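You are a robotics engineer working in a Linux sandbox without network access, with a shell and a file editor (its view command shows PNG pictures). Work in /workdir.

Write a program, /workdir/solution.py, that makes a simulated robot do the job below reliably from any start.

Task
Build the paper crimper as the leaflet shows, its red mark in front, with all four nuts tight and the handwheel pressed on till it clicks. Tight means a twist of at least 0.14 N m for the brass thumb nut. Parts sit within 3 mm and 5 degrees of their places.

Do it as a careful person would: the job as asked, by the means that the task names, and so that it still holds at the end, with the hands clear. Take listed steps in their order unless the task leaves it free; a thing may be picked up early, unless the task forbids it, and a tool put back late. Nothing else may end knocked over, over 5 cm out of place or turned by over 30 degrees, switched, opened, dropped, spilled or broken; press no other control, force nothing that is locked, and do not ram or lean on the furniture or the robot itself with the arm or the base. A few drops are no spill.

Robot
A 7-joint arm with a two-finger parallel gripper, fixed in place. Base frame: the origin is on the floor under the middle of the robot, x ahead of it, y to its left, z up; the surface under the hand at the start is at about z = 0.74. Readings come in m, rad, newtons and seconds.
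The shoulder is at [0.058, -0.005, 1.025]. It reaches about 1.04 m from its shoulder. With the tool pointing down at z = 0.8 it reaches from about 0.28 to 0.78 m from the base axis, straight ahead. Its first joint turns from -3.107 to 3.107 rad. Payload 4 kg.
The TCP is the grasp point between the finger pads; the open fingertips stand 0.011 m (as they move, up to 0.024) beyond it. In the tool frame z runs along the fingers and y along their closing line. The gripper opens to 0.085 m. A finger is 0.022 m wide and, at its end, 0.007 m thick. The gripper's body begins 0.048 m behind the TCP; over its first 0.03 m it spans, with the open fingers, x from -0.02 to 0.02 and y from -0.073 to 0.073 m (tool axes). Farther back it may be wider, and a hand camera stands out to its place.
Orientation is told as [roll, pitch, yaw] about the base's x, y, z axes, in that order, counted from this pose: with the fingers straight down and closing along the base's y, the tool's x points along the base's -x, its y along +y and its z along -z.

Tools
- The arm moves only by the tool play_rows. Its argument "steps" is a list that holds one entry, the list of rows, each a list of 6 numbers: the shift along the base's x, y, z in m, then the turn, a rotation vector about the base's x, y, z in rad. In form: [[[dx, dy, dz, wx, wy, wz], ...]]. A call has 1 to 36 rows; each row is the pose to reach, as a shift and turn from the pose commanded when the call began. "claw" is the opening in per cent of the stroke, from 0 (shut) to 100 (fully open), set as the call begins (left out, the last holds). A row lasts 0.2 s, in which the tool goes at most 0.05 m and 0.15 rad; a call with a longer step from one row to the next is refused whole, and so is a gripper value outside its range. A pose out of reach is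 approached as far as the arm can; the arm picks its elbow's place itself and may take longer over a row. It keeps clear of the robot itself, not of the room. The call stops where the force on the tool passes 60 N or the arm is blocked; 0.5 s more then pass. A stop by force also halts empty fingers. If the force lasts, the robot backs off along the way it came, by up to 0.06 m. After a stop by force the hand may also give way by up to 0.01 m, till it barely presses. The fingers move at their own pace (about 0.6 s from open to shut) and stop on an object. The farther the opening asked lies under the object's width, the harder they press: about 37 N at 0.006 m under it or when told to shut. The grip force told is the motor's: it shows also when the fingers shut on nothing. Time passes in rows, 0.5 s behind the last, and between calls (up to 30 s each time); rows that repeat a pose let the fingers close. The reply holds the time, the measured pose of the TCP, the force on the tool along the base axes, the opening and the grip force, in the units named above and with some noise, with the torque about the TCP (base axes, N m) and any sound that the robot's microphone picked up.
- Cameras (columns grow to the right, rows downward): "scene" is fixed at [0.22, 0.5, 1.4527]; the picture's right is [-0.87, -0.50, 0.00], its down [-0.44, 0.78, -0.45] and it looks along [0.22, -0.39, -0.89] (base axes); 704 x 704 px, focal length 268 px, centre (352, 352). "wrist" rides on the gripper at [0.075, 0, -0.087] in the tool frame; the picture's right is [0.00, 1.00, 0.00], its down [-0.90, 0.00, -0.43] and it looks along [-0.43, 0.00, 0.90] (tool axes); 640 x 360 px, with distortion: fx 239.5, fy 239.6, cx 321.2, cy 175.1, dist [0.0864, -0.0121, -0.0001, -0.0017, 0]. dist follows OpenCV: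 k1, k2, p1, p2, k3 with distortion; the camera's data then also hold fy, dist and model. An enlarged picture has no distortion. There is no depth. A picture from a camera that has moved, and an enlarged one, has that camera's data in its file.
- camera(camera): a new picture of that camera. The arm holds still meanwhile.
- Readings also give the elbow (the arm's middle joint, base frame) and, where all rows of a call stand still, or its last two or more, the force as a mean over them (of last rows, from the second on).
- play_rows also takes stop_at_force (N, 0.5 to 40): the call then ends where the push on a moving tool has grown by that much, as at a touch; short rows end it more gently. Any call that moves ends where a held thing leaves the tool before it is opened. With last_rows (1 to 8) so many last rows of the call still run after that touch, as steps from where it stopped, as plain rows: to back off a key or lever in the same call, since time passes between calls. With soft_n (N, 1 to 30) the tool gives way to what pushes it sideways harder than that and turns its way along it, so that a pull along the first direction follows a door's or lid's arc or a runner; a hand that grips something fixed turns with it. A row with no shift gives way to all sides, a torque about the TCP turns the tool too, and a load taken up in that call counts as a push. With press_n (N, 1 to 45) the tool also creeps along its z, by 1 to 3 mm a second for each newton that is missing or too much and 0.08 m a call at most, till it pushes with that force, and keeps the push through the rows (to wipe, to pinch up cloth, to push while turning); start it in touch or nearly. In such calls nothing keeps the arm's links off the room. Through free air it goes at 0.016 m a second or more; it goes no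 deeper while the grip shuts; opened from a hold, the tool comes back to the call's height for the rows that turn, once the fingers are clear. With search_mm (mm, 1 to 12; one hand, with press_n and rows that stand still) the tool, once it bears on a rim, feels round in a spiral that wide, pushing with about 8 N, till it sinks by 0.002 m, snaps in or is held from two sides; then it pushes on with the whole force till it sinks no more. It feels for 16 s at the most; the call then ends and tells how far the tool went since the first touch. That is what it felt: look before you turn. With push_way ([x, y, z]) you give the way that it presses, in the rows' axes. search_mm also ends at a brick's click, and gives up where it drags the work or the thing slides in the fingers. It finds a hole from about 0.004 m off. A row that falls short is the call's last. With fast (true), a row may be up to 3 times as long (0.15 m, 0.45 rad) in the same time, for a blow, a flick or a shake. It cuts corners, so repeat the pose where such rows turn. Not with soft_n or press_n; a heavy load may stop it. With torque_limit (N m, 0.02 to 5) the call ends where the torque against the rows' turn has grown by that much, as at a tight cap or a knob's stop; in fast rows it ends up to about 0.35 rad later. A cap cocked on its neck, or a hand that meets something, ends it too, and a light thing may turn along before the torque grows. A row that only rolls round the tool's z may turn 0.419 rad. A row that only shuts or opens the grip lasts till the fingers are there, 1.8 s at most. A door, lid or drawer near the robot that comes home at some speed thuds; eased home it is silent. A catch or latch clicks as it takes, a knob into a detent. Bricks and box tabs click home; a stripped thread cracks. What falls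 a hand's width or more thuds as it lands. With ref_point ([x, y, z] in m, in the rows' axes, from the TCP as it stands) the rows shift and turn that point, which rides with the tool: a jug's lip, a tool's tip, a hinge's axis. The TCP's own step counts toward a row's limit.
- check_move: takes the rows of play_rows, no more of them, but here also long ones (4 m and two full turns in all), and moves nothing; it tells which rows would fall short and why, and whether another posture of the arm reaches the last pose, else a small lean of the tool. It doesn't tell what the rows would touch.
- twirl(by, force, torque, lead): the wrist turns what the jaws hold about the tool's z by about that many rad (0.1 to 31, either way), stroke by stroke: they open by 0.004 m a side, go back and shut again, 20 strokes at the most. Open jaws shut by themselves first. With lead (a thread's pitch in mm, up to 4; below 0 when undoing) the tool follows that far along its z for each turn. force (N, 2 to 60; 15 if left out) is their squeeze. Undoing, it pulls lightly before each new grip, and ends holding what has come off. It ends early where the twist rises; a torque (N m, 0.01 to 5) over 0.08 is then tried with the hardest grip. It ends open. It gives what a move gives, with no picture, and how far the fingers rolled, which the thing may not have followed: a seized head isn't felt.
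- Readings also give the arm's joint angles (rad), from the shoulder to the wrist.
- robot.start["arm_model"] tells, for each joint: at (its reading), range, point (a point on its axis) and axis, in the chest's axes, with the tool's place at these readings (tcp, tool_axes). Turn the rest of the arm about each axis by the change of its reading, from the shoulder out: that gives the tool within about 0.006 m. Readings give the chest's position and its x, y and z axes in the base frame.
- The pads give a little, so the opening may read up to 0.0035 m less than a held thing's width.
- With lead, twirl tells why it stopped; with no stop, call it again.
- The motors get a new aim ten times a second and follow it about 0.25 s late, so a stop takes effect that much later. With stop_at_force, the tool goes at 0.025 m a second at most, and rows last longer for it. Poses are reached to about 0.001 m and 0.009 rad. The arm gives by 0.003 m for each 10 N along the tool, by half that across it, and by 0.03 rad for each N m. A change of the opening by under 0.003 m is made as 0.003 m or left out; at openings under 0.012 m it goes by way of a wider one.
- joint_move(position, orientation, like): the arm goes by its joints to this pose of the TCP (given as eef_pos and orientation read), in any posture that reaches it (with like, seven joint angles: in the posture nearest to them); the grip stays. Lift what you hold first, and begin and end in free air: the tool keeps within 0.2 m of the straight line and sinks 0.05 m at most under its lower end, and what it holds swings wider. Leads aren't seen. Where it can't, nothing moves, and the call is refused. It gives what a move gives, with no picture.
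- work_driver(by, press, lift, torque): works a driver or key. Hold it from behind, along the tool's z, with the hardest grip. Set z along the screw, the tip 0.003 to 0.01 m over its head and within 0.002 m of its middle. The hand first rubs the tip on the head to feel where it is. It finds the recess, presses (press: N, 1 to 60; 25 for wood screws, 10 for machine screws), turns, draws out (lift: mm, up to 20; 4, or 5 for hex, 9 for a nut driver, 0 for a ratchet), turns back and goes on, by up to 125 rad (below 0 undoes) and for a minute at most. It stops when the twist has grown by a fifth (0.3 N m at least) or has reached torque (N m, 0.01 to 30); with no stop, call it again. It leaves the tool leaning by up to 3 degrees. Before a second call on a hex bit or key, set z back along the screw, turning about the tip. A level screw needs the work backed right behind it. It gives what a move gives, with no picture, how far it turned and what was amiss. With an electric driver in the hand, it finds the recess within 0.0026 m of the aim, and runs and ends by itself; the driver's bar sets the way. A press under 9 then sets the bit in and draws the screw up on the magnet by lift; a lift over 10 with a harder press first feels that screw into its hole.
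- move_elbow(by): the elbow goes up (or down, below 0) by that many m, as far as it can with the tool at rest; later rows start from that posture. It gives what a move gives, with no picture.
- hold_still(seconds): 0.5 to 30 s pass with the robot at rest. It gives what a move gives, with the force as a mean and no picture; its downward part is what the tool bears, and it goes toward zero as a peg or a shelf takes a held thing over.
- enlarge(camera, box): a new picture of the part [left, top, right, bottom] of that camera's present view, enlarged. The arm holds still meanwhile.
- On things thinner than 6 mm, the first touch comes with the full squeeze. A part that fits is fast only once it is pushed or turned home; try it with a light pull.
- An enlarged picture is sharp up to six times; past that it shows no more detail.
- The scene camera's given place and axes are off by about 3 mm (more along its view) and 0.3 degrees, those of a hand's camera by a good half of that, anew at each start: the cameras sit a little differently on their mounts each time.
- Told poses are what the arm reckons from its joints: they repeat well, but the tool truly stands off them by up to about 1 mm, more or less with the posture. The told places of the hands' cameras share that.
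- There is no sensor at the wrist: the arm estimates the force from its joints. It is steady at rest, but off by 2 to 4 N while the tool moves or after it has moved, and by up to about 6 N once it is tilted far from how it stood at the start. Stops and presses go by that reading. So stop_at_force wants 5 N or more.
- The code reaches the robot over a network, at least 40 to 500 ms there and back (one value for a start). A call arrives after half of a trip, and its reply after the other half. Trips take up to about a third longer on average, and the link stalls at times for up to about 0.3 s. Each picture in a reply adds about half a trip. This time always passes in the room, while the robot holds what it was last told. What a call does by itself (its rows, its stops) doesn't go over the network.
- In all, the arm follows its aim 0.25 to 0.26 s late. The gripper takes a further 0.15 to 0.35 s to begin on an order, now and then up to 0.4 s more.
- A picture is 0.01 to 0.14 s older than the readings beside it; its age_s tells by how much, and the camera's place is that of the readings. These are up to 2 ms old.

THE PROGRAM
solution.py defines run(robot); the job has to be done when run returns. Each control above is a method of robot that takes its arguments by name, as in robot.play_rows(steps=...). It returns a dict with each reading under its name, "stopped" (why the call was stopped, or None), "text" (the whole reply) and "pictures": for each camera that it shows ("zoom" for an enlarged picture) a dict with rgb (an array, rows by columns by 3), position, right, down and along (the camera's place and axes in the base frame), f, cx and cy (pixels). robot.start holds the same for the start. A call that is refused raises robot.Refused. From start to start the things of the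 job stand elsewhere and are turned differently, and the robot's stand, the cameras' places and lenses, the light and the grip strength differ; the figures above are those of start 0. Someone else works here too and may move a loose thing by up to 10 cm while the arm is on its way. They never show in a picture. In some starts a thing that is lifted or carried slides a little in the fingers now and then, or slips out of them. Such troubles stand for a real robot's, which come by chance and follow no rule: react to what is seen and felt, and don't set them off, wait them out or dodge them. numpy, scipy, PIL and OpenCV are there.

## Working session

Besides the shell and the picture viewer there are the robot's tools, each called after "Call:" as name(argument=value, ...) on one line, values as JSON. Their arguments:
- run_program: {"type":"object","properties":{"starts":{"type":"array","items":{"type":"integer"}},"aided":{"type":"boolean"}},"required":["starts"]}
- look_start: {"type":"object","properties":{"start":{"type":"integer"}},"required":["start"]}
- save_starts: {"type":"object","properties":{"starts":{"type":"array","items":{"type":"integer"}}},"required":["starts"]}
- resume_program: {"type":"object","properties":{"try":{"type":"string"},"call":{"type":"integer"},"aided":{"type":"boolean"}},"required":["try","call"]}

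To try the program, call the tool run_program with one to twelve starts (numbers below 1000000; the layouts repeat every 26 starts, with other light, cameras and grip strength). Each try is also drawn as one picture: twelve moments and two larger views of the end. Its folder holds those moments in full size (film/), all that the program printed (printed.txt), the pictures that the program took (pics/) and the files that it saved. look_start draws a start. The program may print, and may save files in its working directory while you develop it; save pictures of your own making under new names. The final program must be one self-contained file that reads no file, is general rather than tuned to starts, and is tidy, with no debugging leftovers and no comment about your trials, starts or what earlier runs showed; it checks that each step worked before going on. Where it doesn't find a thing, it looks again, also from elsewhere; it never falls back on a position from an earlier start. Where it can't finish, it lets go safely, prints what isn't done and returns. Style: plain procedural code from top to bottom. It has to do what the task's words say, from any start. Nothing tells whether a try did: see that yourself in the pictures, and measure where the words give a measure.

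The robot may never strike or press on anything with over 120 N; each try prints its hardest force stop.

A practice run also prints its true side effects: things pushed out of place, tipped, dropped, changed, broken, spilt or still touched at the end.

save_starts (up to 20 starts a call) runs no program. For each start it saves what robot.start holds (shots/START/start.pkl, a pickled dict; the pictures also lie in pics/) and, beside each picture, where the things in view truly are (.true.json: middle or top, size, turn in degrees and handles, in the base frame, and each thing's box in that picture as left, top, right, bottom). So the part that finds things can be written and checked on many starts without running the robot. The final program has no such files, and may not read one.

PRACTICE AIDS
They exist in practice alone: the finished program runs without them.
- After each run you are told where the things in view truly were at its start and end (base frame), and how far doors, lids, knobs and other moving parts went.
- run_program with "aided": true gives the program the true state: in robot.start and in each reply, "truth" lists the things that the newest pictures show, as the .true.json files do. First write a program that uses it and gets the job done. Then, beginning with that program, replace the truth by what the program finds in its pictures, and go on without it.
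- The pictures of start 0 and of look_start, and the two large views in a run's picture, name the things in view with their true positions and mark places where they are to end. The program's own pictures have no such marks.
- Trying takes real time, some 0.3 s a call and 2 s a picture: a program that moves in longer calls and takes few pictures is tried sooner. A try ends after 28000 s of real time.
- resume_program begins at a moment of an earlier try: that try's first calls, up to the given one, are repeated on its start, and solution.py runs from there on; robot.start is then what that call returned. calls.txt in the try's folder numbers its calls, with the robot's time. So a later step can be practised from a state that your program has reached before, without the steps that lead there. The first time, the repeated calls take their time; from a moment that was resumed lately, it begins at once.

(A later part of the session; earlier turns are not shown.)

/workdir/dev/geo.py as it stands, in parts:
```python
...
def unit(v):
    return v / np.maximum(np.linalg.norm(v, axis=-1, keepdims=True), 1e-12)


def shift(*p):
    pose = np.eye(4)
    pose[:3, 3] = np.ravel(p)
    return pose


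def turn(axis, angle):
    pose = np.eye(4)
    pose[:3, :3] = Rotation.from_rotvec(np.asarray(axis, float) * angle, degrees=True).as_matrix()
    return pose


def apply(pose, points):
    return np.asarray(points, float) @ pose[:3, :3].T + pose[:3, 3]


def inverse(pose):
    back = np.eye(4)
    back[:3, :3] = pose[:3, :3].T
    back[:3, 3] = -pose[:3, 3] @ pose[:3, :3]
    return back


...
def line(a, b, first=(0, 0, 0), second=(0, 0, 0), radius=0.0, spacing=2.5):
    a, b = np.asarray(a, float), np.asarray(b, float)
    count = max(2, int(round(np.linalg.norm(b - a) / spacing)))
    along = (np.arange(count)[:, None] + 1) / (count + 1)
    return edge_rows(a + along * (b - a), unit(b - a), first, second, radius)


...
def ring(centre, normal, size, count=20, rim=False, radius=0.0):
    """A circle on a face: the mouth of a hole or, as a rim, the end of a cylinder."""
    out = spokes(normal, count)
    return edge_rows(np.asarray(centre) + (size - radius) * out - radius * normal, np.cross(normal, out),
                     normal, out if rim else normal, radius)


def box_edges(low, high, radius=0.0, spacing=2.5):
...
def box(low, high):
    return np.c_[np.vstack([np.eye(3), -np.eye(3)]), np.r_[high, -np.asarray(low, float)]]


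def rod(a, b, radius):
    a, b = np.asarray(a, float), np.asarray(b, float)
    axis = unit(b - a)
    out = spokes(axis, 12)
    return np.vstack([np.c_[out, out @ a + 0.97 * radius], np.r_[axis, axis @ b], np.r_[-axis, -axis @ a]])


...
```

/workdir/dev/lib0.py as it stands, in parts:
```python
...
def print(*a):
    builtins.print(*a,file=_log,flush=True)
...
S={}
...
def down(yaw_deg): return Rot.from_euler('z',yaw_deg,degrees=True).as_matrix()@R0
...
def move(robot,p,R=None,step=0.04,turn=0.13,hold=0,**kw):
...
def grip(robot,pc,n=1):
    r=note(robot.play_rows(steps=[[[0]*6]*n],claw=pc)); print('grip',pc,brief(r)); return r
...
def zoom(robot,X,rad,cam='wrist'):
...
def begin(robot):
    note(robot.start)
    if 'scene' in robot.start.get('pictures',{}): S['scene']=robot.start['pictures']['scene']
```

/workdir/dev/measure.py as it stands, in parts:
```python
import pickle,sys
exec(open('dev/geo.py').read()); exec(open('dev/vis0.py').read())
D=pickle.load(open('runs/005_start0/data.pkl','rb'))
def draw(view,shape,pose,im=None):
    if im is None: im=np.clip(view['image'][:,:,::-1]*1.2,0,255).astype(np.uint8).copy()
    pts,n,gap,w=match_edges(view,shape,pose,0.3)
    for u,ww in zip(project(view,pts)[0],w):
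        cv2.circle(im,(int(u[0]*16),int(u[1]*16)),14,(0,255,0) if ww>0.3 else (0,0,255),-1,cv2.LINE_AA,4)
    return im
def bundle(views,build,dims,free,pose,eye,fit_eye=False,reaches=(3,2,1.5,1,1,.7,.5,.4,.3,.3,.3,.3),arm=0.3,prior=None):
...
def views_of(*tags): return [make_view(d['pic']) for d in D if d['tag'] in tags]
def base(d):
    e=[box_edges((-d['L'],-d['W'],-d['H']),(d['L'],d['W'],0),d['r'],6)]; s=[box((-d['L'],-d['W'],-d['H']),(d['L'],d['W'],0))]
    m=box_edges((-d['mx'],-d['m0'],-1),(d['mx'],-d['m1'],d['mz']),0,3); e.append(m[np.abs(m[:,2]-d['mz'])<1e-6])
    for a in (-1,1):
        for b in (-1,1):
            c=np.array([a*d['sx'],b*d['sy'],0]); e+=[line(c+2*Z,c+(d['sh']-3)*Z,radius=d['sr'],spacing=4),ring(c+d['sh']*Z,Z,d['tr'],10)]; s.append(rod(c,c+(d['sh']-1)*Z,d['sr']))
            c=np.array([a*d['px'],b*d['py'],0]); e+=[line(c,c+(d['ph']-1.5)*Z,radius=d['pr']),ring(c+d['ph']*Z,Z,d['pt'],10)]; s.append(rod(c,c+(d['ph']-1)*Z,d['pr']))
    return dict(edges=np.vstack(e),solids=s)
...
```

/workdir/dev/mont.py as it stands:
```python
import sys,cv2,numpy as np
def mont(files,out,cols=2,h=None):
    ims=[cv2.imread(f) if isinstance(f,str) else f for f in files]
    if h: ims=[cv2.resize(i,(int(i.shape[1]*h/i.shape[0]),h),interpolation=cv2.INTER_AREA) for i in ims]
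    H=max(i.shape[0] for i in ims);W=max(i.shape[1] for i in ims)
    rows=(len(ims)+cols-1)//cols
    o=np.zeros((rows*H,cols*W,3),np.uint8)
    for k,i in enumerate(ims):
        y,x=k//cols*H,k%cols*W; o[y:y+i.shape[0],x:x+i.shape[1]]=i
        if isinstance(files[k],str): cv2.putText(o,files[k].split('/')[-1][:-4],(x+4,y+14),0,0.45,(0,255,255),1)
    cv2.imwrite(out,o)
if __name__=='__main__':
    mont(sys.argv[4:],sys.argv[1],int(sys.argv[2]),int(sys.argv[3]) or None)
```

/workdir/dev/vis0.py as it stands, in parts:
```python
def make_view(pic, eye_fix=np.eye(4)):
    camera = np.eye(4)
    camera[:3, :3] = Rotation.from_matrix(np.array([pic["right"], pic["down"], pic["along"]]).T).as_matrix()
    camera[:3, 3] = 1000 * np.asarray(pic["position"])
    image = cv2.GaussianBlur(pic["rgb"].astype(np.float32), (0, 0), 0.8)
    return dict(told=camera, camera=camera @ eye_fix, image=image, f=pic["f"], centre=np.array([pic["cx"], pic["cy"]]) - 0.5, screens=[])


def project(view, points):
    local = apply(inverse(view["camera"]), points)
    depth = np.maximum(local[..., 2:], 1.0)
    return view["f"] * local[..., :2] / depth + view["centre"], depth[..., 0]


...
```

View /tmp/a.png

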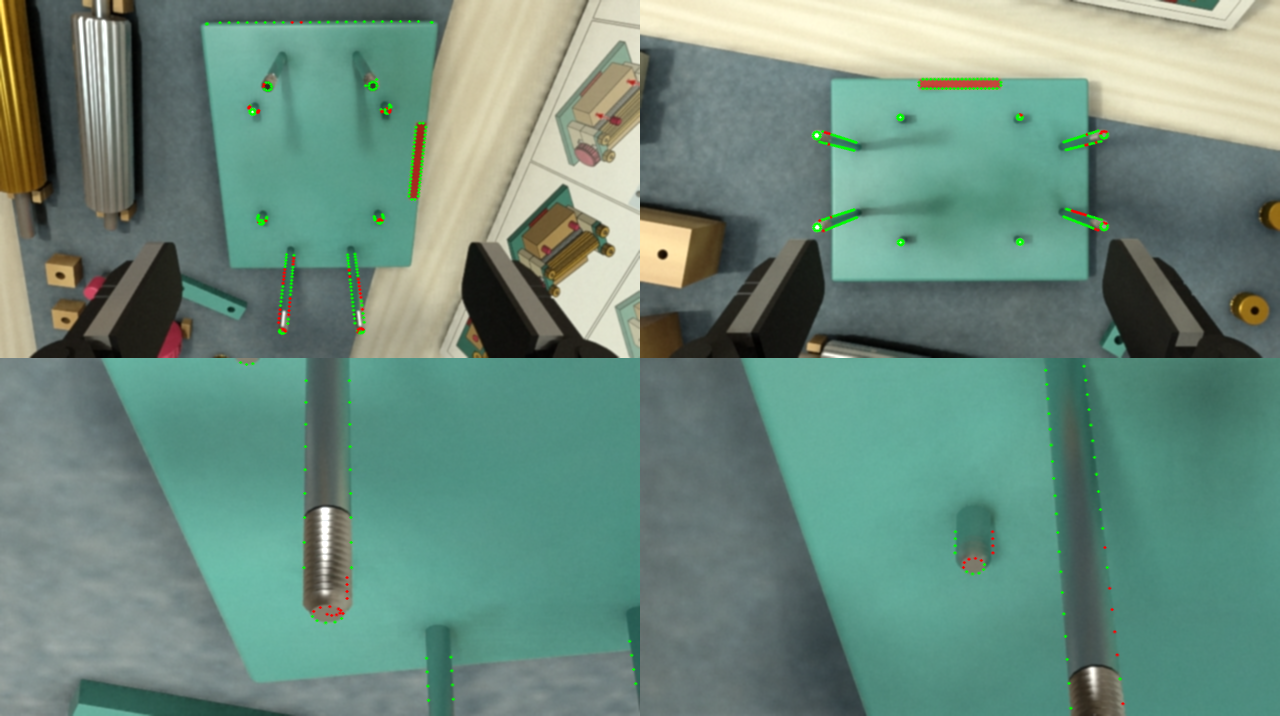

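```bash
cd /workdir; sed -i "s/s=\[box((-d\['L'\],-d\['W'\],-d\['H'\]),(d\['L'\],d\['W'\],0))\]/s=[box((-94,-74,-11),(94,74,-0.8))]/" dev/measure.py; sed -i 's/py=45/py=44/; s/ph=12/ph=14/; s/tr=2,/tr=1.8,/; s/pt=2)/pt=1.8)/' dev/measure.py; python3 dev/measure.py | tail -14 | grep -v '^ \['
cat > dev/measure2.py <<'E'
import sys; sys.path.insert(0,'dev')
from measure import *
from mont import mont
eye=pickle.load(open('/tmp/eye.pkl','rb'))
def block(d):
    L,W,H,n,nd=d['L'],d['W'],d['H'],d['n'],d['nd']
    e=box_edges((-L,-W,0),(L,W,H)); e=e[~((np.abs(e[:,0])<6.5)&(e[:,2]>H-1))]; e=[e]; s=[box((-L,-W,0),(L,W,H-nd))]
    for a in (-1,1):
        e+=[ring((a*d['hx'],0,H),Z,d['hr']),line((a*n,-W,H),(a*n,W,H),Z,-a*X),line((a*n,a*W,H),(a*n,a*W,H-nd),a*Y,-a*X),line((a*n,-a*W,H),(a*n,-a*W,H-nd),-a*Y,-a*X),line((-n,a*W,H-nd),(n,a*W,H-nd),Z,a*Y)]
        s.append(box((min(a*n,a*L),-W,0),(max(a*n,a*L),W,H)))
    return dict(edges=np.vstack(e),solids=s)
def bar(d):
    L,W,H=d['L'],d['W'],d['H']
    return dict(edges=np.vstack([box_edges((-L,-W,0),(L,W,H))]+[ring((a*d['hx'],0,H),Z,d['hr']) for a in (-1,1)]),solids=[box((-L,-W,0),(L,W,H))])
def roller(d):
    e=[line(-62*X,62*X,radius=d['r']),line(-d['a']*X,-68*X,radius=d['s']),line(68*X,d['b']*X,radius=d['s']),ring(d['L']*X,X,d['r']-.5,40,True),ring(-d['L']*X,-X,d['r']-.5,40,True),ring(d['b']*X,X,d['s'],16,True,1.),ring(-d['a']*X,-X,d['s'],16,True,1.)]
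    return dict(edges=np.vstack(e),solids=[rod(-d['L']*X,d['L']*X,d['r']),rod(-d['a']*X,d['b']*X,d['s'])])
def wheel(d):
    e=[ring(0*X,-X,d['r'],60,True),ring(d['t']*X,X,d['r2'],60,True),line(0*X,d['t']*X,radius=d['r2']),ring(0*X,-X,d['h']),ring(d['t2']*X,X,d['r3'],60,True)]
    return dict(edges=np.vstack(e),solids=[rod(0*X,d['t']*X,d['r']),rod(0*X,d['t2']*X,d['r3'])])
def peg(d):
    e=[ring(26*Z,Z,d['r'],40,True,d['f']),ring(d['b']*Z,-Z,d['r'],40,True,d['f']),line((d['b']+1)*Z,25*Z,radius=d['r'],spacing=1.5),line(1*Z,d['b']*Z,radius=d['s'],spacing=1.5)]
    return dict(edges=np.vstack(e),solids=[rod((d['b']+.5)*Z,25.5*Z,d['r']-.3)])
def nut(d):
    e=[ring(d['H']*Z,Z,d['t'],40,False),ring(0*Z,-Z,d['r'],40,True,1.),ring(d['H']*Z,Z,d['h']),line(1*Z,10*Z,radius=d['r'],spacing=1.5)]
    return dict(edges=np.vstack(e),solids=[rod(.5*Z,d['H']*Z,d['r']-.3)])
out=[]
def go(tag,build,d,free,P,show,prior=None):
    print('==',tag); V=views_of(tag)
    P,_,d,sh=bundle(V,build,d,[],P,eye,prior=prior,reaches=(3,3,2,2,1.5,1,1))
    P,_,d,sh=bundle(V,build,d,free or list(d),P,eye,prior=prior,reaches=(1,1,1,.7,.7,.5,.4,.3,.3,.3))
    out.extend(draw(V[i],sh,P) for i in show)
flat=[0,0,0,1e6,1e6,0]
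go('block',block,dict(L=35,W=8,H=32,n=5.3,nd=10.5,hx=24,hr=3.3),None,shift(226,533,748)@turn(Z,48),[0])
go('table',bar,dict(L=58,W=20,H=41,hx=42,hr=3.3),None,shift(289,438,748)@turn(Z,-45),[0])
go('cap',bar,dict(L=35,W=8,H=8,hx=24,hr=3.3),['W','H','hx','hr'],shift(561,179,748)@turn(Z,25),[])
go('roller',roller,dict(r=15.5,L=65,a=88,b=88,s=5),['r','L','a','b','s'],shift(399,236,765)@turn(Z,-45),[0],[0,0,0,1e6,1e6,0])
go('roller',roller,dict(r=15.5,L=65,a=88,b=112,s=5),['r','L','a','b','s'],shift(358-8.5,186+8.5,765)@turn(Z,-45),[1],[0,0,0,1e6,1e6,0])
go('wheel',wheel,dict(r=26,r2=26,t=14,t2=17,r3=23,h=5.2),None,shift(579,109,775)@turn(Z,-45),[0,2],[0,0,0,1e6,1e6,0])
go('peg',peg,dict(r=7,f=1.5,b=11,s=3),None,shift(545,52,748),[0],[0,0,1e2,1e6,1e6,1e6])
go('nut',nut,dict(r=10.8,H=11,t=10,h=3),None,shift(634,131,748),[0],[0,0,1e2,1e6,1e6,1e6])
mont(out,'/tmp/a.png',2)
E
python3 dev/measure2.py | grep -v '^{}'
```

```text
eye [-6.334e-01 -5.557e-01 -1.940e+00 -4.000e-04 -3.000e-04  3.800e-03] [1.757e-01 2.162e-01 4.092e-01 4.000e-04 6.000e-04 1.100e-03]
[[-0.03  0.17  0.27]
{'W': (75.04, 0.02), 'H': (15.02, 0.38), 'r': (4.42, 0.28), 'mx': (29.96, 0.05), 'm0': (73.67, 0.03), 'm1': (66.69, 0.03), 'mz': (-0.44, 0.2), 'sx': (75.26, 0.03), 'sy': (24.06, 0.01), 'sh': (85.28, 0.2), 'sr': (2.93, 0.01), 'tr': (1.86, 0.02), 'px': (42.13, 0.02), 'py': (44.12, 0.02), 'ph': (10.98, 0.18), 'pr': (3.2, 0.02), 'pt': (1.79, 0.02)}
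[(0.69, 0.2), (0.79, 0.14), (0.75, 0.16), (0.79, 0.13), (0.79, 0.15), (0.85, 0.12), (0.78, 0.17), (0.82, 0.15), (0.76, 0.17), (0.47, 0.08), (0.54, 0.08)]
== block
pose [226.07 533.59 748.09] [-1.500e-01 -2.000e-02  4.753e+01] sd [0.24 0.27 0.32]
[(0.9, 0.1), (0.88, 0.09), (0.84, 0.14)]
pose [226.06 533.49 748.  ] [-2.000e-02 -9.000e-02  4.756e+01] sd [0.21 0.31 0.48]
{'L': (35.08, 0.09), 'W': (8.05, 0.03), 'H': (31.85, 0.13), 'n': (5.46, 0.05), 'nd': (10.47, 0.14), 'hx': (24.08, 0.07), 'hr': (3.52, 0.03)}
[(0.88, 0.04), (0.87, 0.04), (0.84, 0.04)]
== table
pose [288.95 438.08 748.15] [ 2.000e-02 -1.400e-01 -4.507e+01] sd [0.27 0.29 0.32]
[(0.95, 0.06), (0.95, 0.05)]
pose [288.94 438.12 748.34] [  0.11  -0.07 -45.1 ] sd [0.29 0.46 0.92]
{'L': (58.03, 0.25), 'W': (20.01, 0.09), 'H': (40.76, 0.24), 'hx': (42.06, 0.19), 'hr': (3.35, 0.04)}
[(0.93, 0.04), (0.93, 0.04)]
== cap
pose [561.26 179.24 748.16] [-0.74 -0.18 24.49] sd [0.64 0.59 1.45]
[(0.89, 0.11)]
pose [561.33 179.37 748.61] [-0.33 -0.39 24.5 ] sd [0.5  0.54 1.61]
{'W': (7.98, 0.05), 'H': (7.76, 0.67), 'hx': (24.03, 0.09), 'hr': (3.52, 0.05)}
[(0.92, 0.03)]
== roller
pose [400.11 236.36 765.06] [ 0.000e+00  3.000e-02 -4.524e+01] sd [0.24 0.24 0.36]
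[(0.58, 0.25), (0.36, 0.4), (0.5, 0.27)]
pose [399.93 236.55 764.21] [ 1.000e-02  1.500e-01 -4.521e+01] sd [0.21 0.2  0.47]
{'r': (15.51, 0.04), 'L': (65.77, 0.13), 'a': (87.57, 0.24), 'b': (87.65, 0.24), 's': (5.82, 0.05)}
[(0.62, 0.17), (0.45, 0.19), (0.53, 0.15)]
== roller
pose [349.93 194.26 765.13] [-0.000e+00 -3.000e-02 -4.498e+01] sd [0.26 0.25 0.34]
[(0.51, 0.28), (0.37, 0.39), (0.41, 0.31)]
pose [349.69 193.96 764.38] [-4.000e-02 -8.000e-02 -4.491e+01] sd [0.27 0.23 0.48]
{'r': (15.6, 0.04), 'L': (65.7, 0.14), 'a': (88.17, 0.21), 'b': (111.63, 0.24), 's': (5.08, 0.04)}
[(0.51, 0.2), (0.43, 0.23), (0.4, 0.23)]
== wheel
pose [578.64 110.22 775.18] [  0.     0.   -50.06] sd [0.33 0.32 0.43]
[(0.07, 0.39), (0.11, 0.31), (0.14, 0.4)]
pose [578.45 110.32 775.12] [  0.    -0.   -50.86] sd [0.25 0.26 0.35]
{'r': (26.45, 0.18), 'r2': (26.21, 0.16), 't': (14.12, 0.24), 't2': (17.3, 0.24), 'r3': (23.17, 0.15), 'h': (5.39, 0.21)}
[(0.05, 0.12), (0.05, 0.14), (0.08, 0.13)]
== peg
pose [544.88  51.87 747.99] [-0.  0. -0.] sd [0.49 0.6  0.1 ]
[(0.89, 0.08)]
pose [545.18  51.44 747.99] [-0.01  0.01 -0.  ] sd [0.55 0.7  0.1 ]
{'r': (6.92, 0.07), 'f': (0.94, 0.61), 'b': (11.64, 0.67), 's': (2.93, 0.11)}
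[(0.82, 0.04)]
== nut
pose [634.52 130.45 748.04] [0.01 0.01 0.  ] sd [0.48 0.48 0.1 ]
[(0.78, 0.21)]
pose [634.34 130.66 748.04] [0.   0.01 0.  ] sd [0.46 0.46 0.1 ]
{'r': (11.03, 0.09), 'H': (11.03, 0.14), 't': (10.34, 0.06), 'h': (3.21, 0.08)}
[(0.93, 0.03)]
```

View /tmp/a.png

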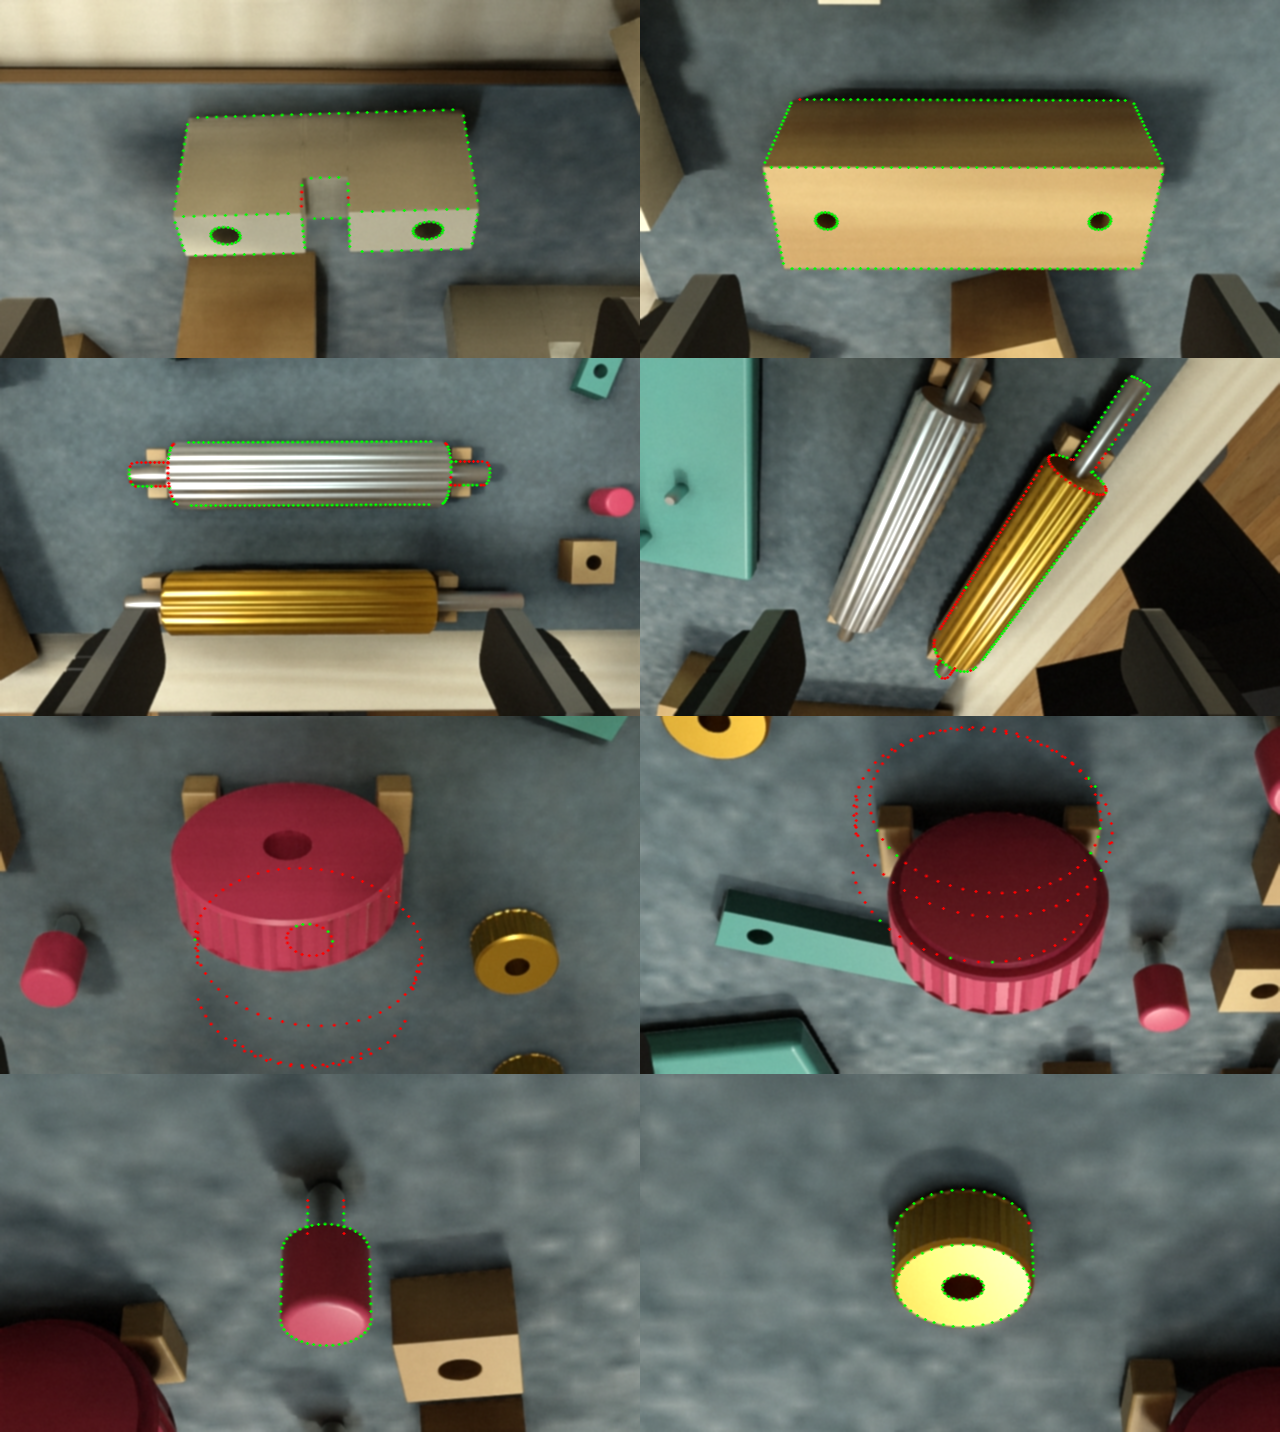

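```bash
cd /workdir; cat > dev/measure3.py <<'E'
import sys; sys.path.insert(0,'dev')
src=open('dev/measure2.py').read(); exec(src[:src.index("go('block'")])
d=dict(L=95,W=75,H=14,r=1.5,mx=30,m0=73.5,m1=66.5,mz=0.1,sx=75,sy=24,sh=86,sr=3,tr=1.8,px=42,py=44,ph=12,pr=3,pt=1.8)
V=views_of('base','stud','pin')
P=shift(510,336,762)@turn(Z,145.4)
P,eye,d,sh=bundle(V,base,d,[k for k in d if k not in ('sx','sy','px','py','mz','L','W')],P,eye,True,reaches=(1,1,.7,.5,.4,.3,.3,.3,.3))
out.append(cv2.resize(draw(V[5],sh,P)[20:200,170:490],None,fx=2,fy=2))
def ray(v,u): return v['camera'][:3,3], unit(v['camera'][:3,:3]@np.r_[(np.array(u)-v['centre'])/v['f'],1])
V=views_of('wheel')
c,r=ray(V[0],(287,129)); p=c+r*(773-c[2])/r[2]; print(p)
go('wheel',wheel,dict(r=25,r2=26,t=14,t2=17,r3=23,h=5.2),None,shift(p)@turn(Z,-45),[0,1,2],[0,0,0,1e6,1e6,0])
# pads, in the tool frame
def pads(d):
    e=[];s=[]
    for a in (-1,1):
        lo=(-d['hw'],min(a*d['y'],a*(d['y']+d['t'])),d['tip']-d['len']);hi=(d['hw'],max(a*d['y'],a*(d['y']+d['t'])),d['tip'])
        e.append(box_edges(lo,hi,0,1.5)); s.append(box(lo,hi))
    return dict(edges=np.vstack(e),solids=s)
for dd,tip in zip([x for x in D if x['tag']=='finger'],(11,19,23.5,24)):
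    T=np.eye(4);T[:3,:3]=dd['R'];T[:3,3]=dd['p']*1000
    v=make_view(dd['pic']); print(dd['w'], (inverse(T)@v['told'])[:3,3].round(2),Rotation.from_matrix((inverse(T)@v['told'])[:3,:3]).as_euler('xyz',degrees=True).round(2))
    P,_,d,sh=bundle([v],pads,dict(hw=11,y=dd['w']*500,t=6.5,tip=tip,len=37.5),['hw','y','t','tip','len'],T,eye,prior=[0,0,1e4,1e7,1e7,1e7],arm=0.01,reaches=(2,1.1,1.1,1,1,1,.7,.5,.4,.3,.3,.3)); print('   pad offset',(inverse(T)@P)[:3,3].round(2))
    out.append(draw(v,sh,P))
mont(out,'/tmp/a.png',2)
E
python3 dev/measure3.py | grep -v '^{}' | grep -v '^ \['
```

```text
pose [509.93 336.22 762.14] [-6.0000e-02  4.0000e-02  1.4529e+02] sd [0.12 0.12 0.43]
eye [-5.9680e-01 -2.1710e-01 -1.1194e+00  1.2000e-03 -4.0000e-04  3.4000e-03] [0.1755 0.2116 0.3898 0.0004 0.0006 0.0011]
[[-0.08  0.12  0.31]
{'H': (13.6, 0.22), 'r': (4.38, 0.1), 'mx': (29.89, 0.05), 'm0': (73.51, 0.03), 'm1': (66.54, 0.03), 'sh': (85.68, 0.09), 'sr': (2.92, 0.01), 'tr': (1.85, 0.02), 'ph': (11.43, 0.08), 'pr': (3.19, 0.02), 'pt': (1.78, 0.02)}
[(0.68, 0.2), (0.79, 0.14), (0.75, 0.16), (0.78, 0.13), (0.79, 0.15), (0.85, 0.12), (0.78, 0.17), (0.82, 0.16), (0.75, 0.17), (0.47, 0.08), (0.54, 0.08)]
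[558.00819917 125.5119483  773.        ]
== wheel
pose [556.83 125.79 772.14] [ -0.   -0.  -45.3] sd [0.25 0.26 0.32]
[(0.41, 0.39), (0.65, 0.22), (0.42, 0.34)]
pose [556.65 125.63 773.19] [-0.000e+00  1.000e-02 -4.519e+01] sd [0.22 0.22 0.32]
{'r': (24.25, 0.07), 'r2': (24.93, 0.06), 't': (13.94, 0.08), 't2': (16.96, 0.11), 'r3': (22.05, 0.07), 'h': (5.24, 0.08)}
[(0.48, 0.08), (0.49, 0.09), (0.52, 0.1)]
0.0851 [ 74.87  -0.18 -87.95] [-2.551e+01 -2.000e-02  8.992e+01]
pose [100.21 679.75 920.6 ] [1.7999e+02 1.2000e-01 6.9580e+01] sd [0.33 0.87 0.01]
{'hw': (10.93, 0.14), 'y': (42.67, 0.52), 't': (6.63, 0.11), 'tip': (11.0, 1.2), 'len': (37.28, 0.46)}
[(0.67, 0.04)]
   pad offset [-0.36  0.04  0.  ]
0.055 [ 74.84  -0.28 -87.95] [-2.551e+01 -2.000e-02  8.992e+01]
pose [100.32 680.28 920.6 ] [1.800e+02 1.200e-01 6.958e+01] sd [0.32 0.85 0.01]
{'hw': (10.83, 0.14), 'y': (27.47, 0.33), 't': (6.55, 0.1), 'tip': (19.22, 1.27), 'len': (36.95, 0.46)}
[(0.74, 0.04)]
   pad offset [ 0.18 -0.04 -0.  ]
0.0253 [ 74.84  -0.28 -87.85] [-2.551e+01 -2.000e-02  8.992e+01]
pose [100.21 679.89 920.6 ] [-1.800e+02  1.200e-01  6.958e+01] sd [0.33 0.89 0.01]
{'hw': (10.85, 0.16), 'y': (12.65, 0.16), 't': (6.58, 0.1), 'tip': (23.67, 1.3), 'len': (36.99, 0.52)}
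[(0.73, 0.04)]
   pad offset [-0.23 -0.02  0.  ]
0.0 [ 74.84  -0.28 -87.85] [-2.551e+01 -2.000e-02  8.991e+01]
pose [ 98.65 677.38 920.6 ] [-1.800e+02  1.200e-01  6.959e+01] sd [0.34 0.89 0.01]
{'hw': (11.28, 0.22), 'y': (0.0, 0.04), 't': (6.49, 0.1), 'tip': (24.6, 1.32), 'len': (35.03, 0.44)}
[(0.52, 0.05)]
   pad offset [-3.12 -0.6   0.01]
```

View /tmp/a.png

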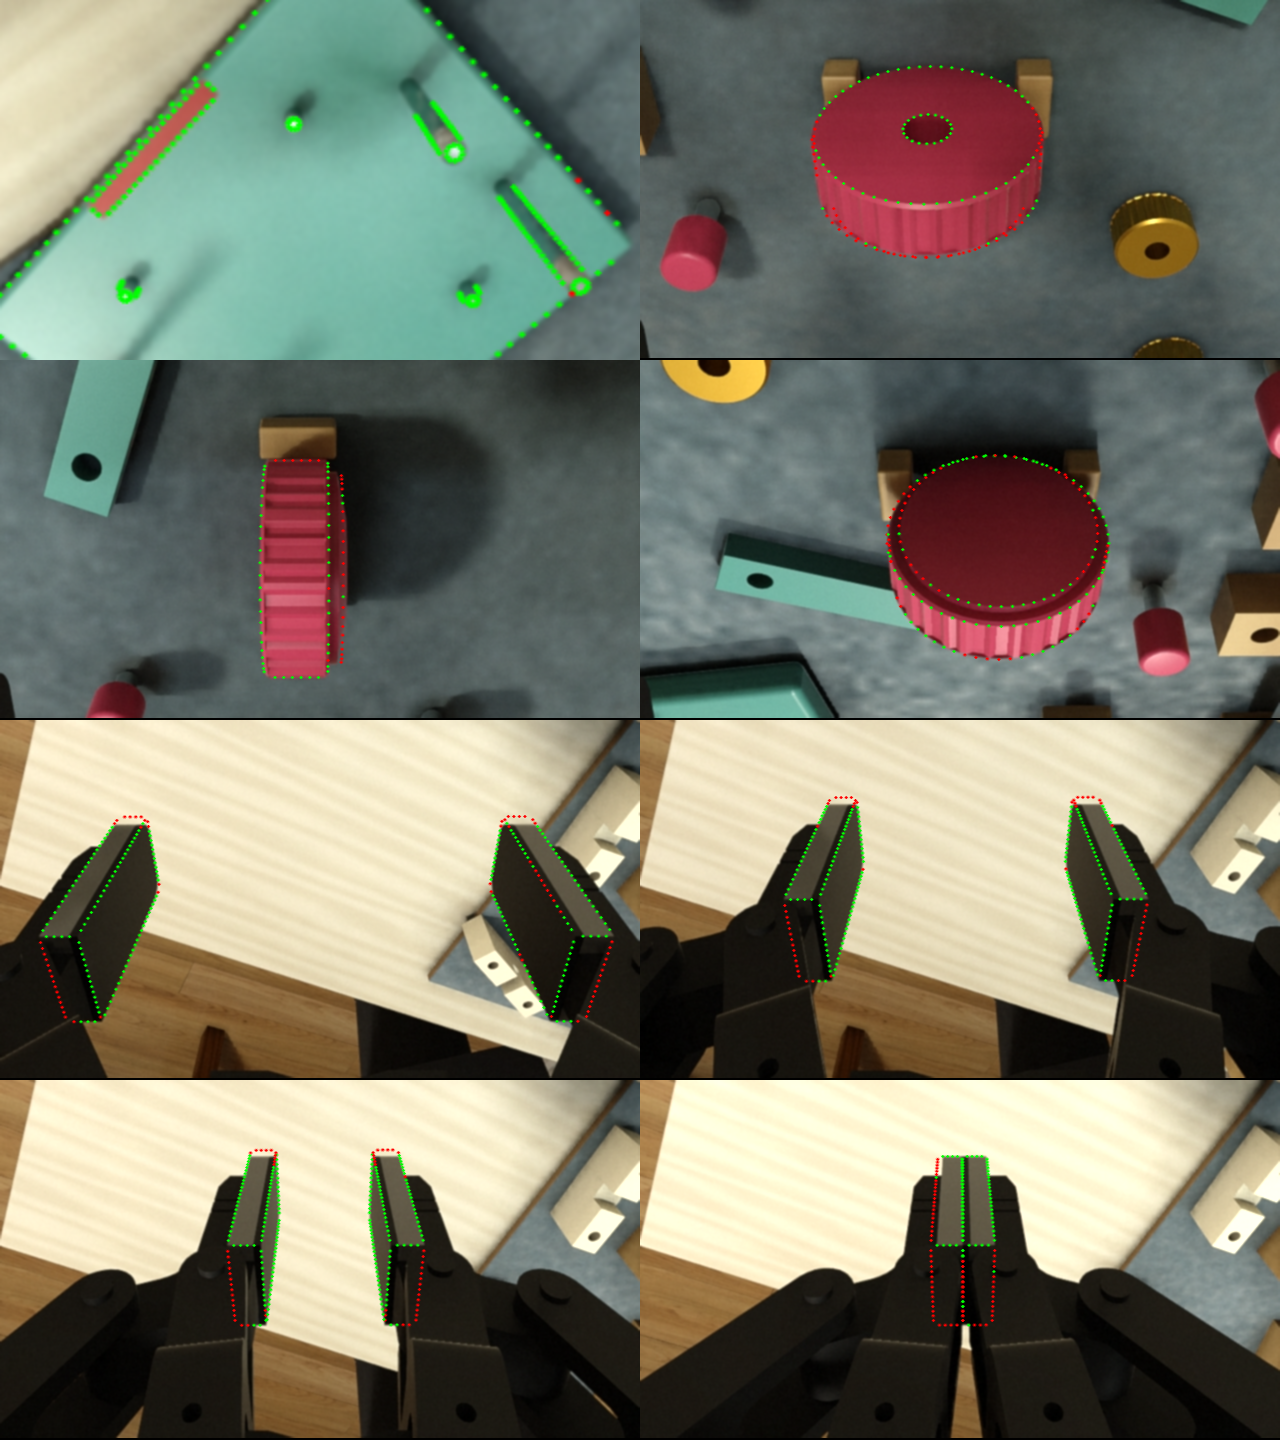

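```bash
cd /workdir; cat > dev/e3.py <<'E'
def run(robot):
    begin(robot)
    B=np.array([0.510,0.3362,0.762]); a=np.radians(145.3)
    ex=np.array([np.cos(a),np.sin(a),0]); ey=np.array([-ex[1],ex[0],0])
    G=B+0.075*ex
    move(robot,G+[0,0,0.16],down(-34.7),claw=85)
    move(robot,G+[0,0,0.045],step=0.02,stop_at_force=8)
    r=robot.hold_still(seconds=1); print(r['text'])
    grip(robot,0,3)
    for k in range(4): move(robot,S['p']+[0,0,0.003],hold=3)
    for k in range(3): move(robot,S['p']+[0,0,0.012],hold=3)
    zoom(robot,B,0.15,'scene')
    move(robot,G+[0,0,0.045],step=0.01,hold=2)
    for k in range(5): move(robot,S['p']-0.003*ex,hold=3)
    for k in range(4): move(robot,S['p']+0.003*ex,hold=3)
    grip(robot,85,3)
    move(robot,G+[0,0,0.16])
    # rollers' weight
    for X in ([0.3995,0.2362,0.765],[0.3497,0.194,0.765]):
        X=np.array(X)
        move(robot,X+[0,0,0.16],down(-45),claw=52)
        move(robot,X+[0,0,0.016],step=0.02,hold=3)
        grip(robot,0,3)
        move(robot,X+[0,0,0.04],step=0.01,hold=4)
        robot.enlarge(camera='wrist',box=[107,60,534,300])
        move(robot,X+[0,0,0.016],step=0.01,hold=3)
        grip(robot,52,3)
        move(robot,X+[0,0,0.16])
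E
cat dev/lib0.py dev/e3.py > solution.py
```

```text
(no output)
```

Call:
run_program(starts=[0])

```text
start 0: the program ran to its end; ended at 65 s after 40 calls; force stops 0; side effects: none; picture: runs/006_start0/film.png
truly, at the start (base frame, m): crimper base middle [0.51, 0.336, 0.798], turned 145.0 degrees; bearing block middle [0.146, 0.441, 0.764], turned -162.0 degrees; bearing block middle [0.283, 0.604, 0.764], turned -102.0 degrees; bearing block middle [0.339, 0.53, 0.764], turned -45.0 degrees; bearing block middle [0.226, 0.533, 0.764], turned 138.0 degrees; silver fluted roller middle [0.399, 0.236, 0.765], turned 45.0 degrees; gold fluted roller middle [0.358, 0.186, 0.765], turned 45.0 degrees; feed table middle [0.289, 0.438, 0.768], turned -45.0 degrees; paper guide peg middle [0.494, 0.121, 0.761], turned 48.0 degrees; bearing cap middle [0.561, 0.179, 0.752], turned -65.0 degrees; feed table middle [0.231, 0.333, 0.768], turned 63.0 degrees; paper guide peg middle [0.545, 0.052, 0.761], turned -92.0 degrees; bearing cap middle [0.8, 0.149, 0.751], turned 134.0 degrees; brass thumb nut middle [0.692, 0.176, 0.753], turned -45.0 degrees; brass thumb nut middle [0.728, 0.141, 0.753], turned -45.0 degrees; brass thumb nut middle [0.634, 0.131, 0.753], turned -5.0 degrees
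truly, at the end (base frame, m): crimper base middle [0.511, 0.337, 0.798], turned 144.0 degrees; bearing block middle [0.147, 0.44, 0.764], turned -162.0 degrees; bearing block middle [0.283, 0.604, 0.764], turned -102.0 degrees; bearing block middle [0.339, 0.529, 0.764], turned -45.0 degrees; bearing block middle [0.227, 0.533, 0.764], turned 138.0 degrees; silver fluted roller middle [0.399, 0.237, 0.765], turned 45.0 degrees; gold fluted roller middle [0.359, 0.185, 0.765], turned 45.0 degrees; feed table middle [0.289, 0.438, 0.768], turned -45.0 degrees; paper guide peg middle [0.494, 0.121, 0.761], turned 48.0 degrees; bearing cap middle [0.561, 0.179, 0.752], turned -65.0 degrees; feed table middle [0.231, 0.333, 0.768], turned 63.0 degrees; paper guide peg middle [0.545, 0.051, 0.761], turned -92.0 degrees; bearing cap middle [0.8, 0.149, 0.751], turned 135.0 degrees; brass thumb nut middle [0.692, 0.176, 0.753], turned -45.0 degrees; brass thumb nut middle [0.728, 0.141, 0.753], turned -45.0 degrees; brass thumb nut middle [0.634, 0.131, 0.753], turned -5.0 degrees
```

```bash
cd /workdir; d=$(ls -d runs/* | tail -1); echo $d; sed -e 's/ q=\[[^]]*\]//; s/pics=\[\]//; s/, "joints allow.*//; s/stop=None//' $d/log.txt | grep -v '\["joints' | cut -c1-220;  ls $d/pics | grep png | tr '\n' ' '
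```

```text
runs/006_start0
move [0.4483 0.3789 0.922 ] t=3.1 p=[0.4481, 0.3781, 0.9228] o=[0.0, -0.005, -0.602] F=[-0.5, -0.9, 0.4] M=[0.22, -0.2, -0.01] w=0.0723 g=0.1  
move [0.4483 0.3789 0.807 ] t=8.3 p=[0.4485, 0.3794, 0.8066] o=[0.0, -0.005, -0.602] F=[0.7, -0.1, 0.7] M=[-0.03, 0.09, 0.15] w=0.0723 g=0.1  
clock: 9.9
eef_pos: [0.4487, 0.3794, 0.8069]
orientation: [0.0, -0.005, -0.602]
ft_force: [0.4, -0.3, 0.6]
mean force: [0.48, -0.27, 0.61]
moment: [-0.04, 0.02, 0.12]
gripper_width: 0.0723
grasp_force: 0.0
joint angles: [0.445, 0.895, -0.604, 1.452, 0.571, 0.974, 1.34]
elbow: [0.357, 0.135, 1.291]
chest position: [-0.0001, 0.0001, 1.0248]
chest axes: [[1.0, 0.0, 0.0], [0.0, 1.0, 0.0], [0.0, 0.0, 1.0]]
grip 0 t=12.0 p=[0.4478, 0.3791, 0.8106] o=[0.002, -0.005, -0.604] F=[-2.1, -0.7, 8.0] M=[-0.91, 0.29, -0.21] w=0.0541 g=36.5  
move [0.4478 0.3791 0.8136] t=13.4 p=[0.4478, 0.3791, 0.8106] o=[0.002, -0.004, -0.604] F=[-1.8, 0.7, 6.1] M=[-0.87, 0.29, -0.24] w=0.0541 g=36.9  
     ['mean force: [-2.58, 0.23, 2.75]'
move [0.4478 0.3791 0.8136] t=14.8 p=[0.4478, 0.379, 0.8109] o=[-0.002, -0.002, -0.604] F=[-1.9, 2.4, -3.0] M=[-0.35, 0.28, -0.1] w=0.0541 g=36.9  
     ['mean force: [-2.33, 1.47, -3.16]'
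move [0.4478 0.379  0.8139] t=16.1 p=[0.4478, 0.3787, 0.8111] o=[-0.002, 0.0, -0.602] F=[-1.5, 2.4, -7.7] M=[-0.25, 0.24, -0.06] w=0.0541 g=36.4  
     ['mean force: [-1.88, 2.64, -9.09]'
move [0.4478 0.3787 0.8141] t=17.5 p=[0.4485, 0.3786, 0.8138] o=[-0.003, -0.004, -0.604] F=[-0.8, -0.7, -12.0] M=[-0.27, 0.11, -0.02] w=0.0541 g=37.1  
     ['mean force: [-1.09, 0.19, -12.38]'
move [0.4485 0.3786 0.8258] t=18.9 p=[0.4493, 0.3774, 0.8242] o=[0.0, 0.007, -0.602] F=[1.5, -1.8, -15.6] M=[0.25, 0.15, 0.06] w=0.0541 g=36.8  
     ['mean force: [1.74, -1.59, -15.99]'
move [0.4493 0.3774 0.8362] t=20.3 p=[0.4478, 0.3789, 0.8355] o=[-0.003, 0.018, -0.607] F=[-2.2, -0.6, -17.7] M=[0.58, -0.25, -0.04] w=0.0541 g=36.8  
     ['mean force: [-1.21, -0.55, -18.18]'
move [0.4478 0.3789 0.8475] t=21.7 p=[0.4486, 0.3786, 0.8464] o=[-0.005, 0.015, -0.6] F=[1.6, -0.8, -18.9] M=[0.43, 0.36, 0.09] w=0.0541 g=36.6  
     ['mean force: [1.56, -0.91, -18.71]'
zoom [236, 318, 344, 425] (704, 704, 3) 1745.2 756.1 224.9 ['stopped', 'text', '6.52 times; it has an f, cx and cy of its own', 'pictures']
move [0.4483 0.3789 0.807 ] t=23.6 p=[0.4446, 0.3835, 0.8157] o=[0.001, 0.002, -0.602] F=[-5.6, 4.0, -5.7] M=[-0.48, 0.15, 0.07] w=0.0541 g=37.0  
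     ['mean force: [-6.32, 3.24, -6.42]'
move [0.4471 0.3818 0.8157] t=25.0 p=[0.4448, 0.3834, 0.816] o=[0.0, 0.003, -0.599] F=[-10.3, 2.6, -6.2] M=[0.26, -0.35, 0.08] w=0.0541 g=36.7  
     ['mean force: [-9.67, 3.41, -5.56]'
move [0.4473 0.3817 0.816 ] t=26.4 p=[0.4469, 0.3825, 0.8161] o=[0.002, 0.005, -0.597] F=[-8.8, 5.3, -5.4] M=[-0.44, 0.36, -0.03] w=0.0541 g=36.4  
     ['mean force: [-9.77, 4.86, -5.85]'
move [0.4494 0.3808 0.8161] t=27.8 p=[0.451, 0.3802, 0.8165] o=[0.004, 0.004, -0.598] F=[-7.1, 4.1, -2.7] M=[-0.5, 0.4, 0.02] w=0.0541 g=36.4  
     ['mean force: [-8.74, 4.59, -4.39]'
move [0.4535 0.3785 0.8165] t=29.1 p=[0.4512, 0.38, 0.8167] o=[0.004, 0.007, -0.595] F=[-10.9, 4.2, -2.5] M=[-0.21, 0.21, 0.1] w=0.0541 g=36.6  
     ['mean force: [-9.44, 5.51, -4.3]'
move [0.4537 0.3783 0.8167] t=30.5 p=[0.4538, 0.3783, 0.8167] o=[0.005, 0.005, -0.595] F=[-10.3, 5.5, -1.3] M=[-0.53, 0.43, -0.05] w=0.0541 g=36.8  
     ['mean force: [-10.99, 6.05, -3.95]'
move [0.4513 0.38   0.8167] t=31.9 p=[0.4539, 0.3782, 0.817] o=[0.005, 0.003, -0.595] F=[-7.8, 4.9, -5.6] M=[0.26, -0.29, 0.07] w=0.0541 g=36.1  
     ['mean force: [-7.28, 4.92, -4.22]'
move [0.4514 0.3799 0.817 ] t=33.3 p=[0.4539, 0.3782, 0.8172] o=[0.005, -0.002, -0.597] F=[-4.5, 2.1, -0.4] M=[-0.61, 0.32, 0.07] w=0.0541 g=36.9  
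     ['mean force: [-4.96, 2.16, -2.4]'
move [0.4514 0.3799 0.8172] t=34.6 p=[0.4539, 0.3782, 0.8172] o=[0.005, -0.003, -0.599] F=[-2.8, 2.6, -1.2] M=[0.31, -0.39, 0.07] w=0.0541 g=37.2  
     ['mean force: [-2.32, 2.09, 0.18]'
move [0.4514 0.3799 0.8172] t=36.0 p=[0.4538, 0.3782, 0.817] o=[0.007, -0.007, -0.602] F=[1.8, 1.8, -1.1] M=[0.33, -0.48, 0.04] w=0.0541 g=35.9  
     ['mean force: [2.43, 1.87, 0.69]'
grip 85 t=38.6 p=[0.4504, 0.3784, 0.8154] o=[-0.002, -0.003, -0.602] F=[-0.7, 0.2, -0.2] M=[-0.06, -0.12, 0.01] w=0.0723 g=0.0  
move [0.4483 0.3789 0.922 ] t=39.9 p=[0.4479, 0.3789, 0.9221] o=[0.0, -0.003, -0.602] F=[-1.4, -0.1, -0.3] M=[0.22, -0.26, -0.07] w=0.0723 g=0.1  
move [0.3995 0.2362 0.925 ] t=41.3 p=[0.4001, 0.2359, 0.925] o=[0.007, -0.002, -0.789] F=[-1.3, 0.4, 1.1] M=[-0.08, -0.14, -0.13] w=0.0445 g=0.0  
move [0.3995 0.2362 0.781 ] t=44.1 p=[0.3996, 0.2364, 0.7801] o=[0.0, 0.0, -0.789] F=[-1.0, 0.1, -0.4] M=[0.04, -0.19, 0.12] w=0.0445 g=0.0  
     ['mean force: [-0.8, 0.21, -0.78]'
grip 0 t=45.7 p=[0.3997, 0.2363, 0.7803] o=[0.0, 0.0, -0.789] F=[-1.2, -0.3, -0.1] M=[0.08, -0.1, 0.1] w=0.0307 g=36.8  
move [0.3995 0.2362 0.805 ] t=47.7 p=[0.3995, 0.236, 0.8051] o=[0.0, 0.0, -0.789] F=[-0.7, 0.2, -2.9] M=[-0.12, -0.19, -0.09] w=0.0307 g=36.9  
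     ['mean force: [-0.6, 0.12, -2.84]'
move [0.3995 0.2362 0.781 ] t=49.6 p=[0.3992, 0.2367, 0.7813] o=[0.0, 0.0, -0.789] F=[-1.2, -0.8, -2.9] M=[0.03, -0.3, 0.07] w=0.0307 g=36.5  
     ['mean force: [-1.07, -0.74, -2.98]'
grip 52 t=51.2 p=[0.3992, 0.2367, 0.7814] o=[0.0, 0.0, -0.789] F=[-1.1, -0.6, -0.3] M=[-0.04, -0.28, -0.09] w=0.0442 g=0.1  
move [0.3995 0.2362 0.925 ] t=52.8 p=[0.3989, 0.236, 0.9247] o=[0.003, 0.0, -0.789] F=[-1.7, 0.5, -0.9] M=[0.01, -0.27, -0.08] w=0.0442 g=0.1  
move [0.3497 0.194  0.925 ] t=53.9 p=[0.3502, 0.1932, 0.9254] o=[0.002, -0.002, -0.789] F=[-1.0, -0.2, -0.1] M=[0.18, -0.16, -0.01] w=0.0442 g=0.1  
move [0.3497 0.194  0.781 ] t=56.7 p=[0.3496, 0.1947, 0.7804] o=[0.0, 0.0, -0.789] F=[-0.1, -0.4, -0.2] M=[0.29, -0.07, 0.05] w=0.0442 g=0.1  
     ['mean force: [0.14, -0.31, -0.5]'
grip 0 t=58.4 p=[0.3497, 0.195, 0.7805] o=[0.002, 0.0, -0.787] F=[0.4, 0.1, -0.2] M=[0.17, -0.02, -0.1] w=0.0307 g=37.1  
move [0.3497 0.194  0.805 ] t=60.3 p=[0.35, 0.1935, 0.8048] o=[0.0, 0.0, -0.789] F=[-0.5, 0.6, -3.3] M=[-0.02, -0.05, -0.11] w=0.0307 g=36.7  
     ['mean force: [-0.52, 0.55, -3.1]'
move [0.3497 0.194  0.781 ] t=62.2 p=[0.3501, 0.1946, 0.7811] o=[0.003, 0.002, -0.787] F=[1.1, 2.4, -2.0] M=[0.08, -0.21, 0.08] w=0.0307 g=36.0  
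     ['mean force: [0.99, 2.16, -2.06]'
grip 52 t=63.8 p=[0.3492, 0.1942, 0.7813] o=[-0.005, 0.003, -0.787] F=[-0.7, 0.4, 0.2] M=[0.08, -0.19, 0.01] w=0.0442 g=0.0  
move [0.3497 0.194  0.925 ] t=65.2 p=[0.3496, 0.194, 0.9256] o=[-0.002, 0.002, -0.787] F=[-0.4, -0.4, -0.6] M=[0.11, -0.13, -0.23] w=0.0442 g=0.1  
000_scene.png 000_wrist.png 015_zoom.png 037_zoom.png 047_zoom.png 
```

```bash
cd /workdir; cat > /tmp/o.py <<'E'
import sys; sys.path.insert(0,'dev')
import pickle,json
exec(open('dev/geo.py').read()); exec(open('dev/vis0.py').read())
from mont import mont
out=[]
for s in range(12):
    st=pickle.load(open(f'shots/{s}/start.pkl','rb'))
    v=make_view(st['pictures']['scene'])
    F=turn(Z,-45)
    u,w=np.meshgrid(np.arange(-650,750,3.),np.arange(1150,250,-3.))
    P=apply(F,np.stack([u,w,np.full_like(u,744)],-1))
    g=project(v,P)[0].astype(np.float32)
    im=cv2.remap(st['pictures']['scene']['rgb'],g,None,cv2.INTER_LINEAR)[:,:,::-1].copy()
    cv2.putText(im,str(s),(5,20),0,.7,(0,0,255),2)
    for k in range(-600,750,100): cv2.line(im,(int((k+650)/3),295),(int((k+650)/3),300),(0,255,255))
    for k in range(300,1150,100): cv2.line(im,(0,int((1150-k)/3)),(5,int((1150-k)/3)),(0,255,255))
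    out.append(im)
mont(out,'/tmp/a.png',3)
E
python3 /tmp/o.py
```

```text
(no output)
```

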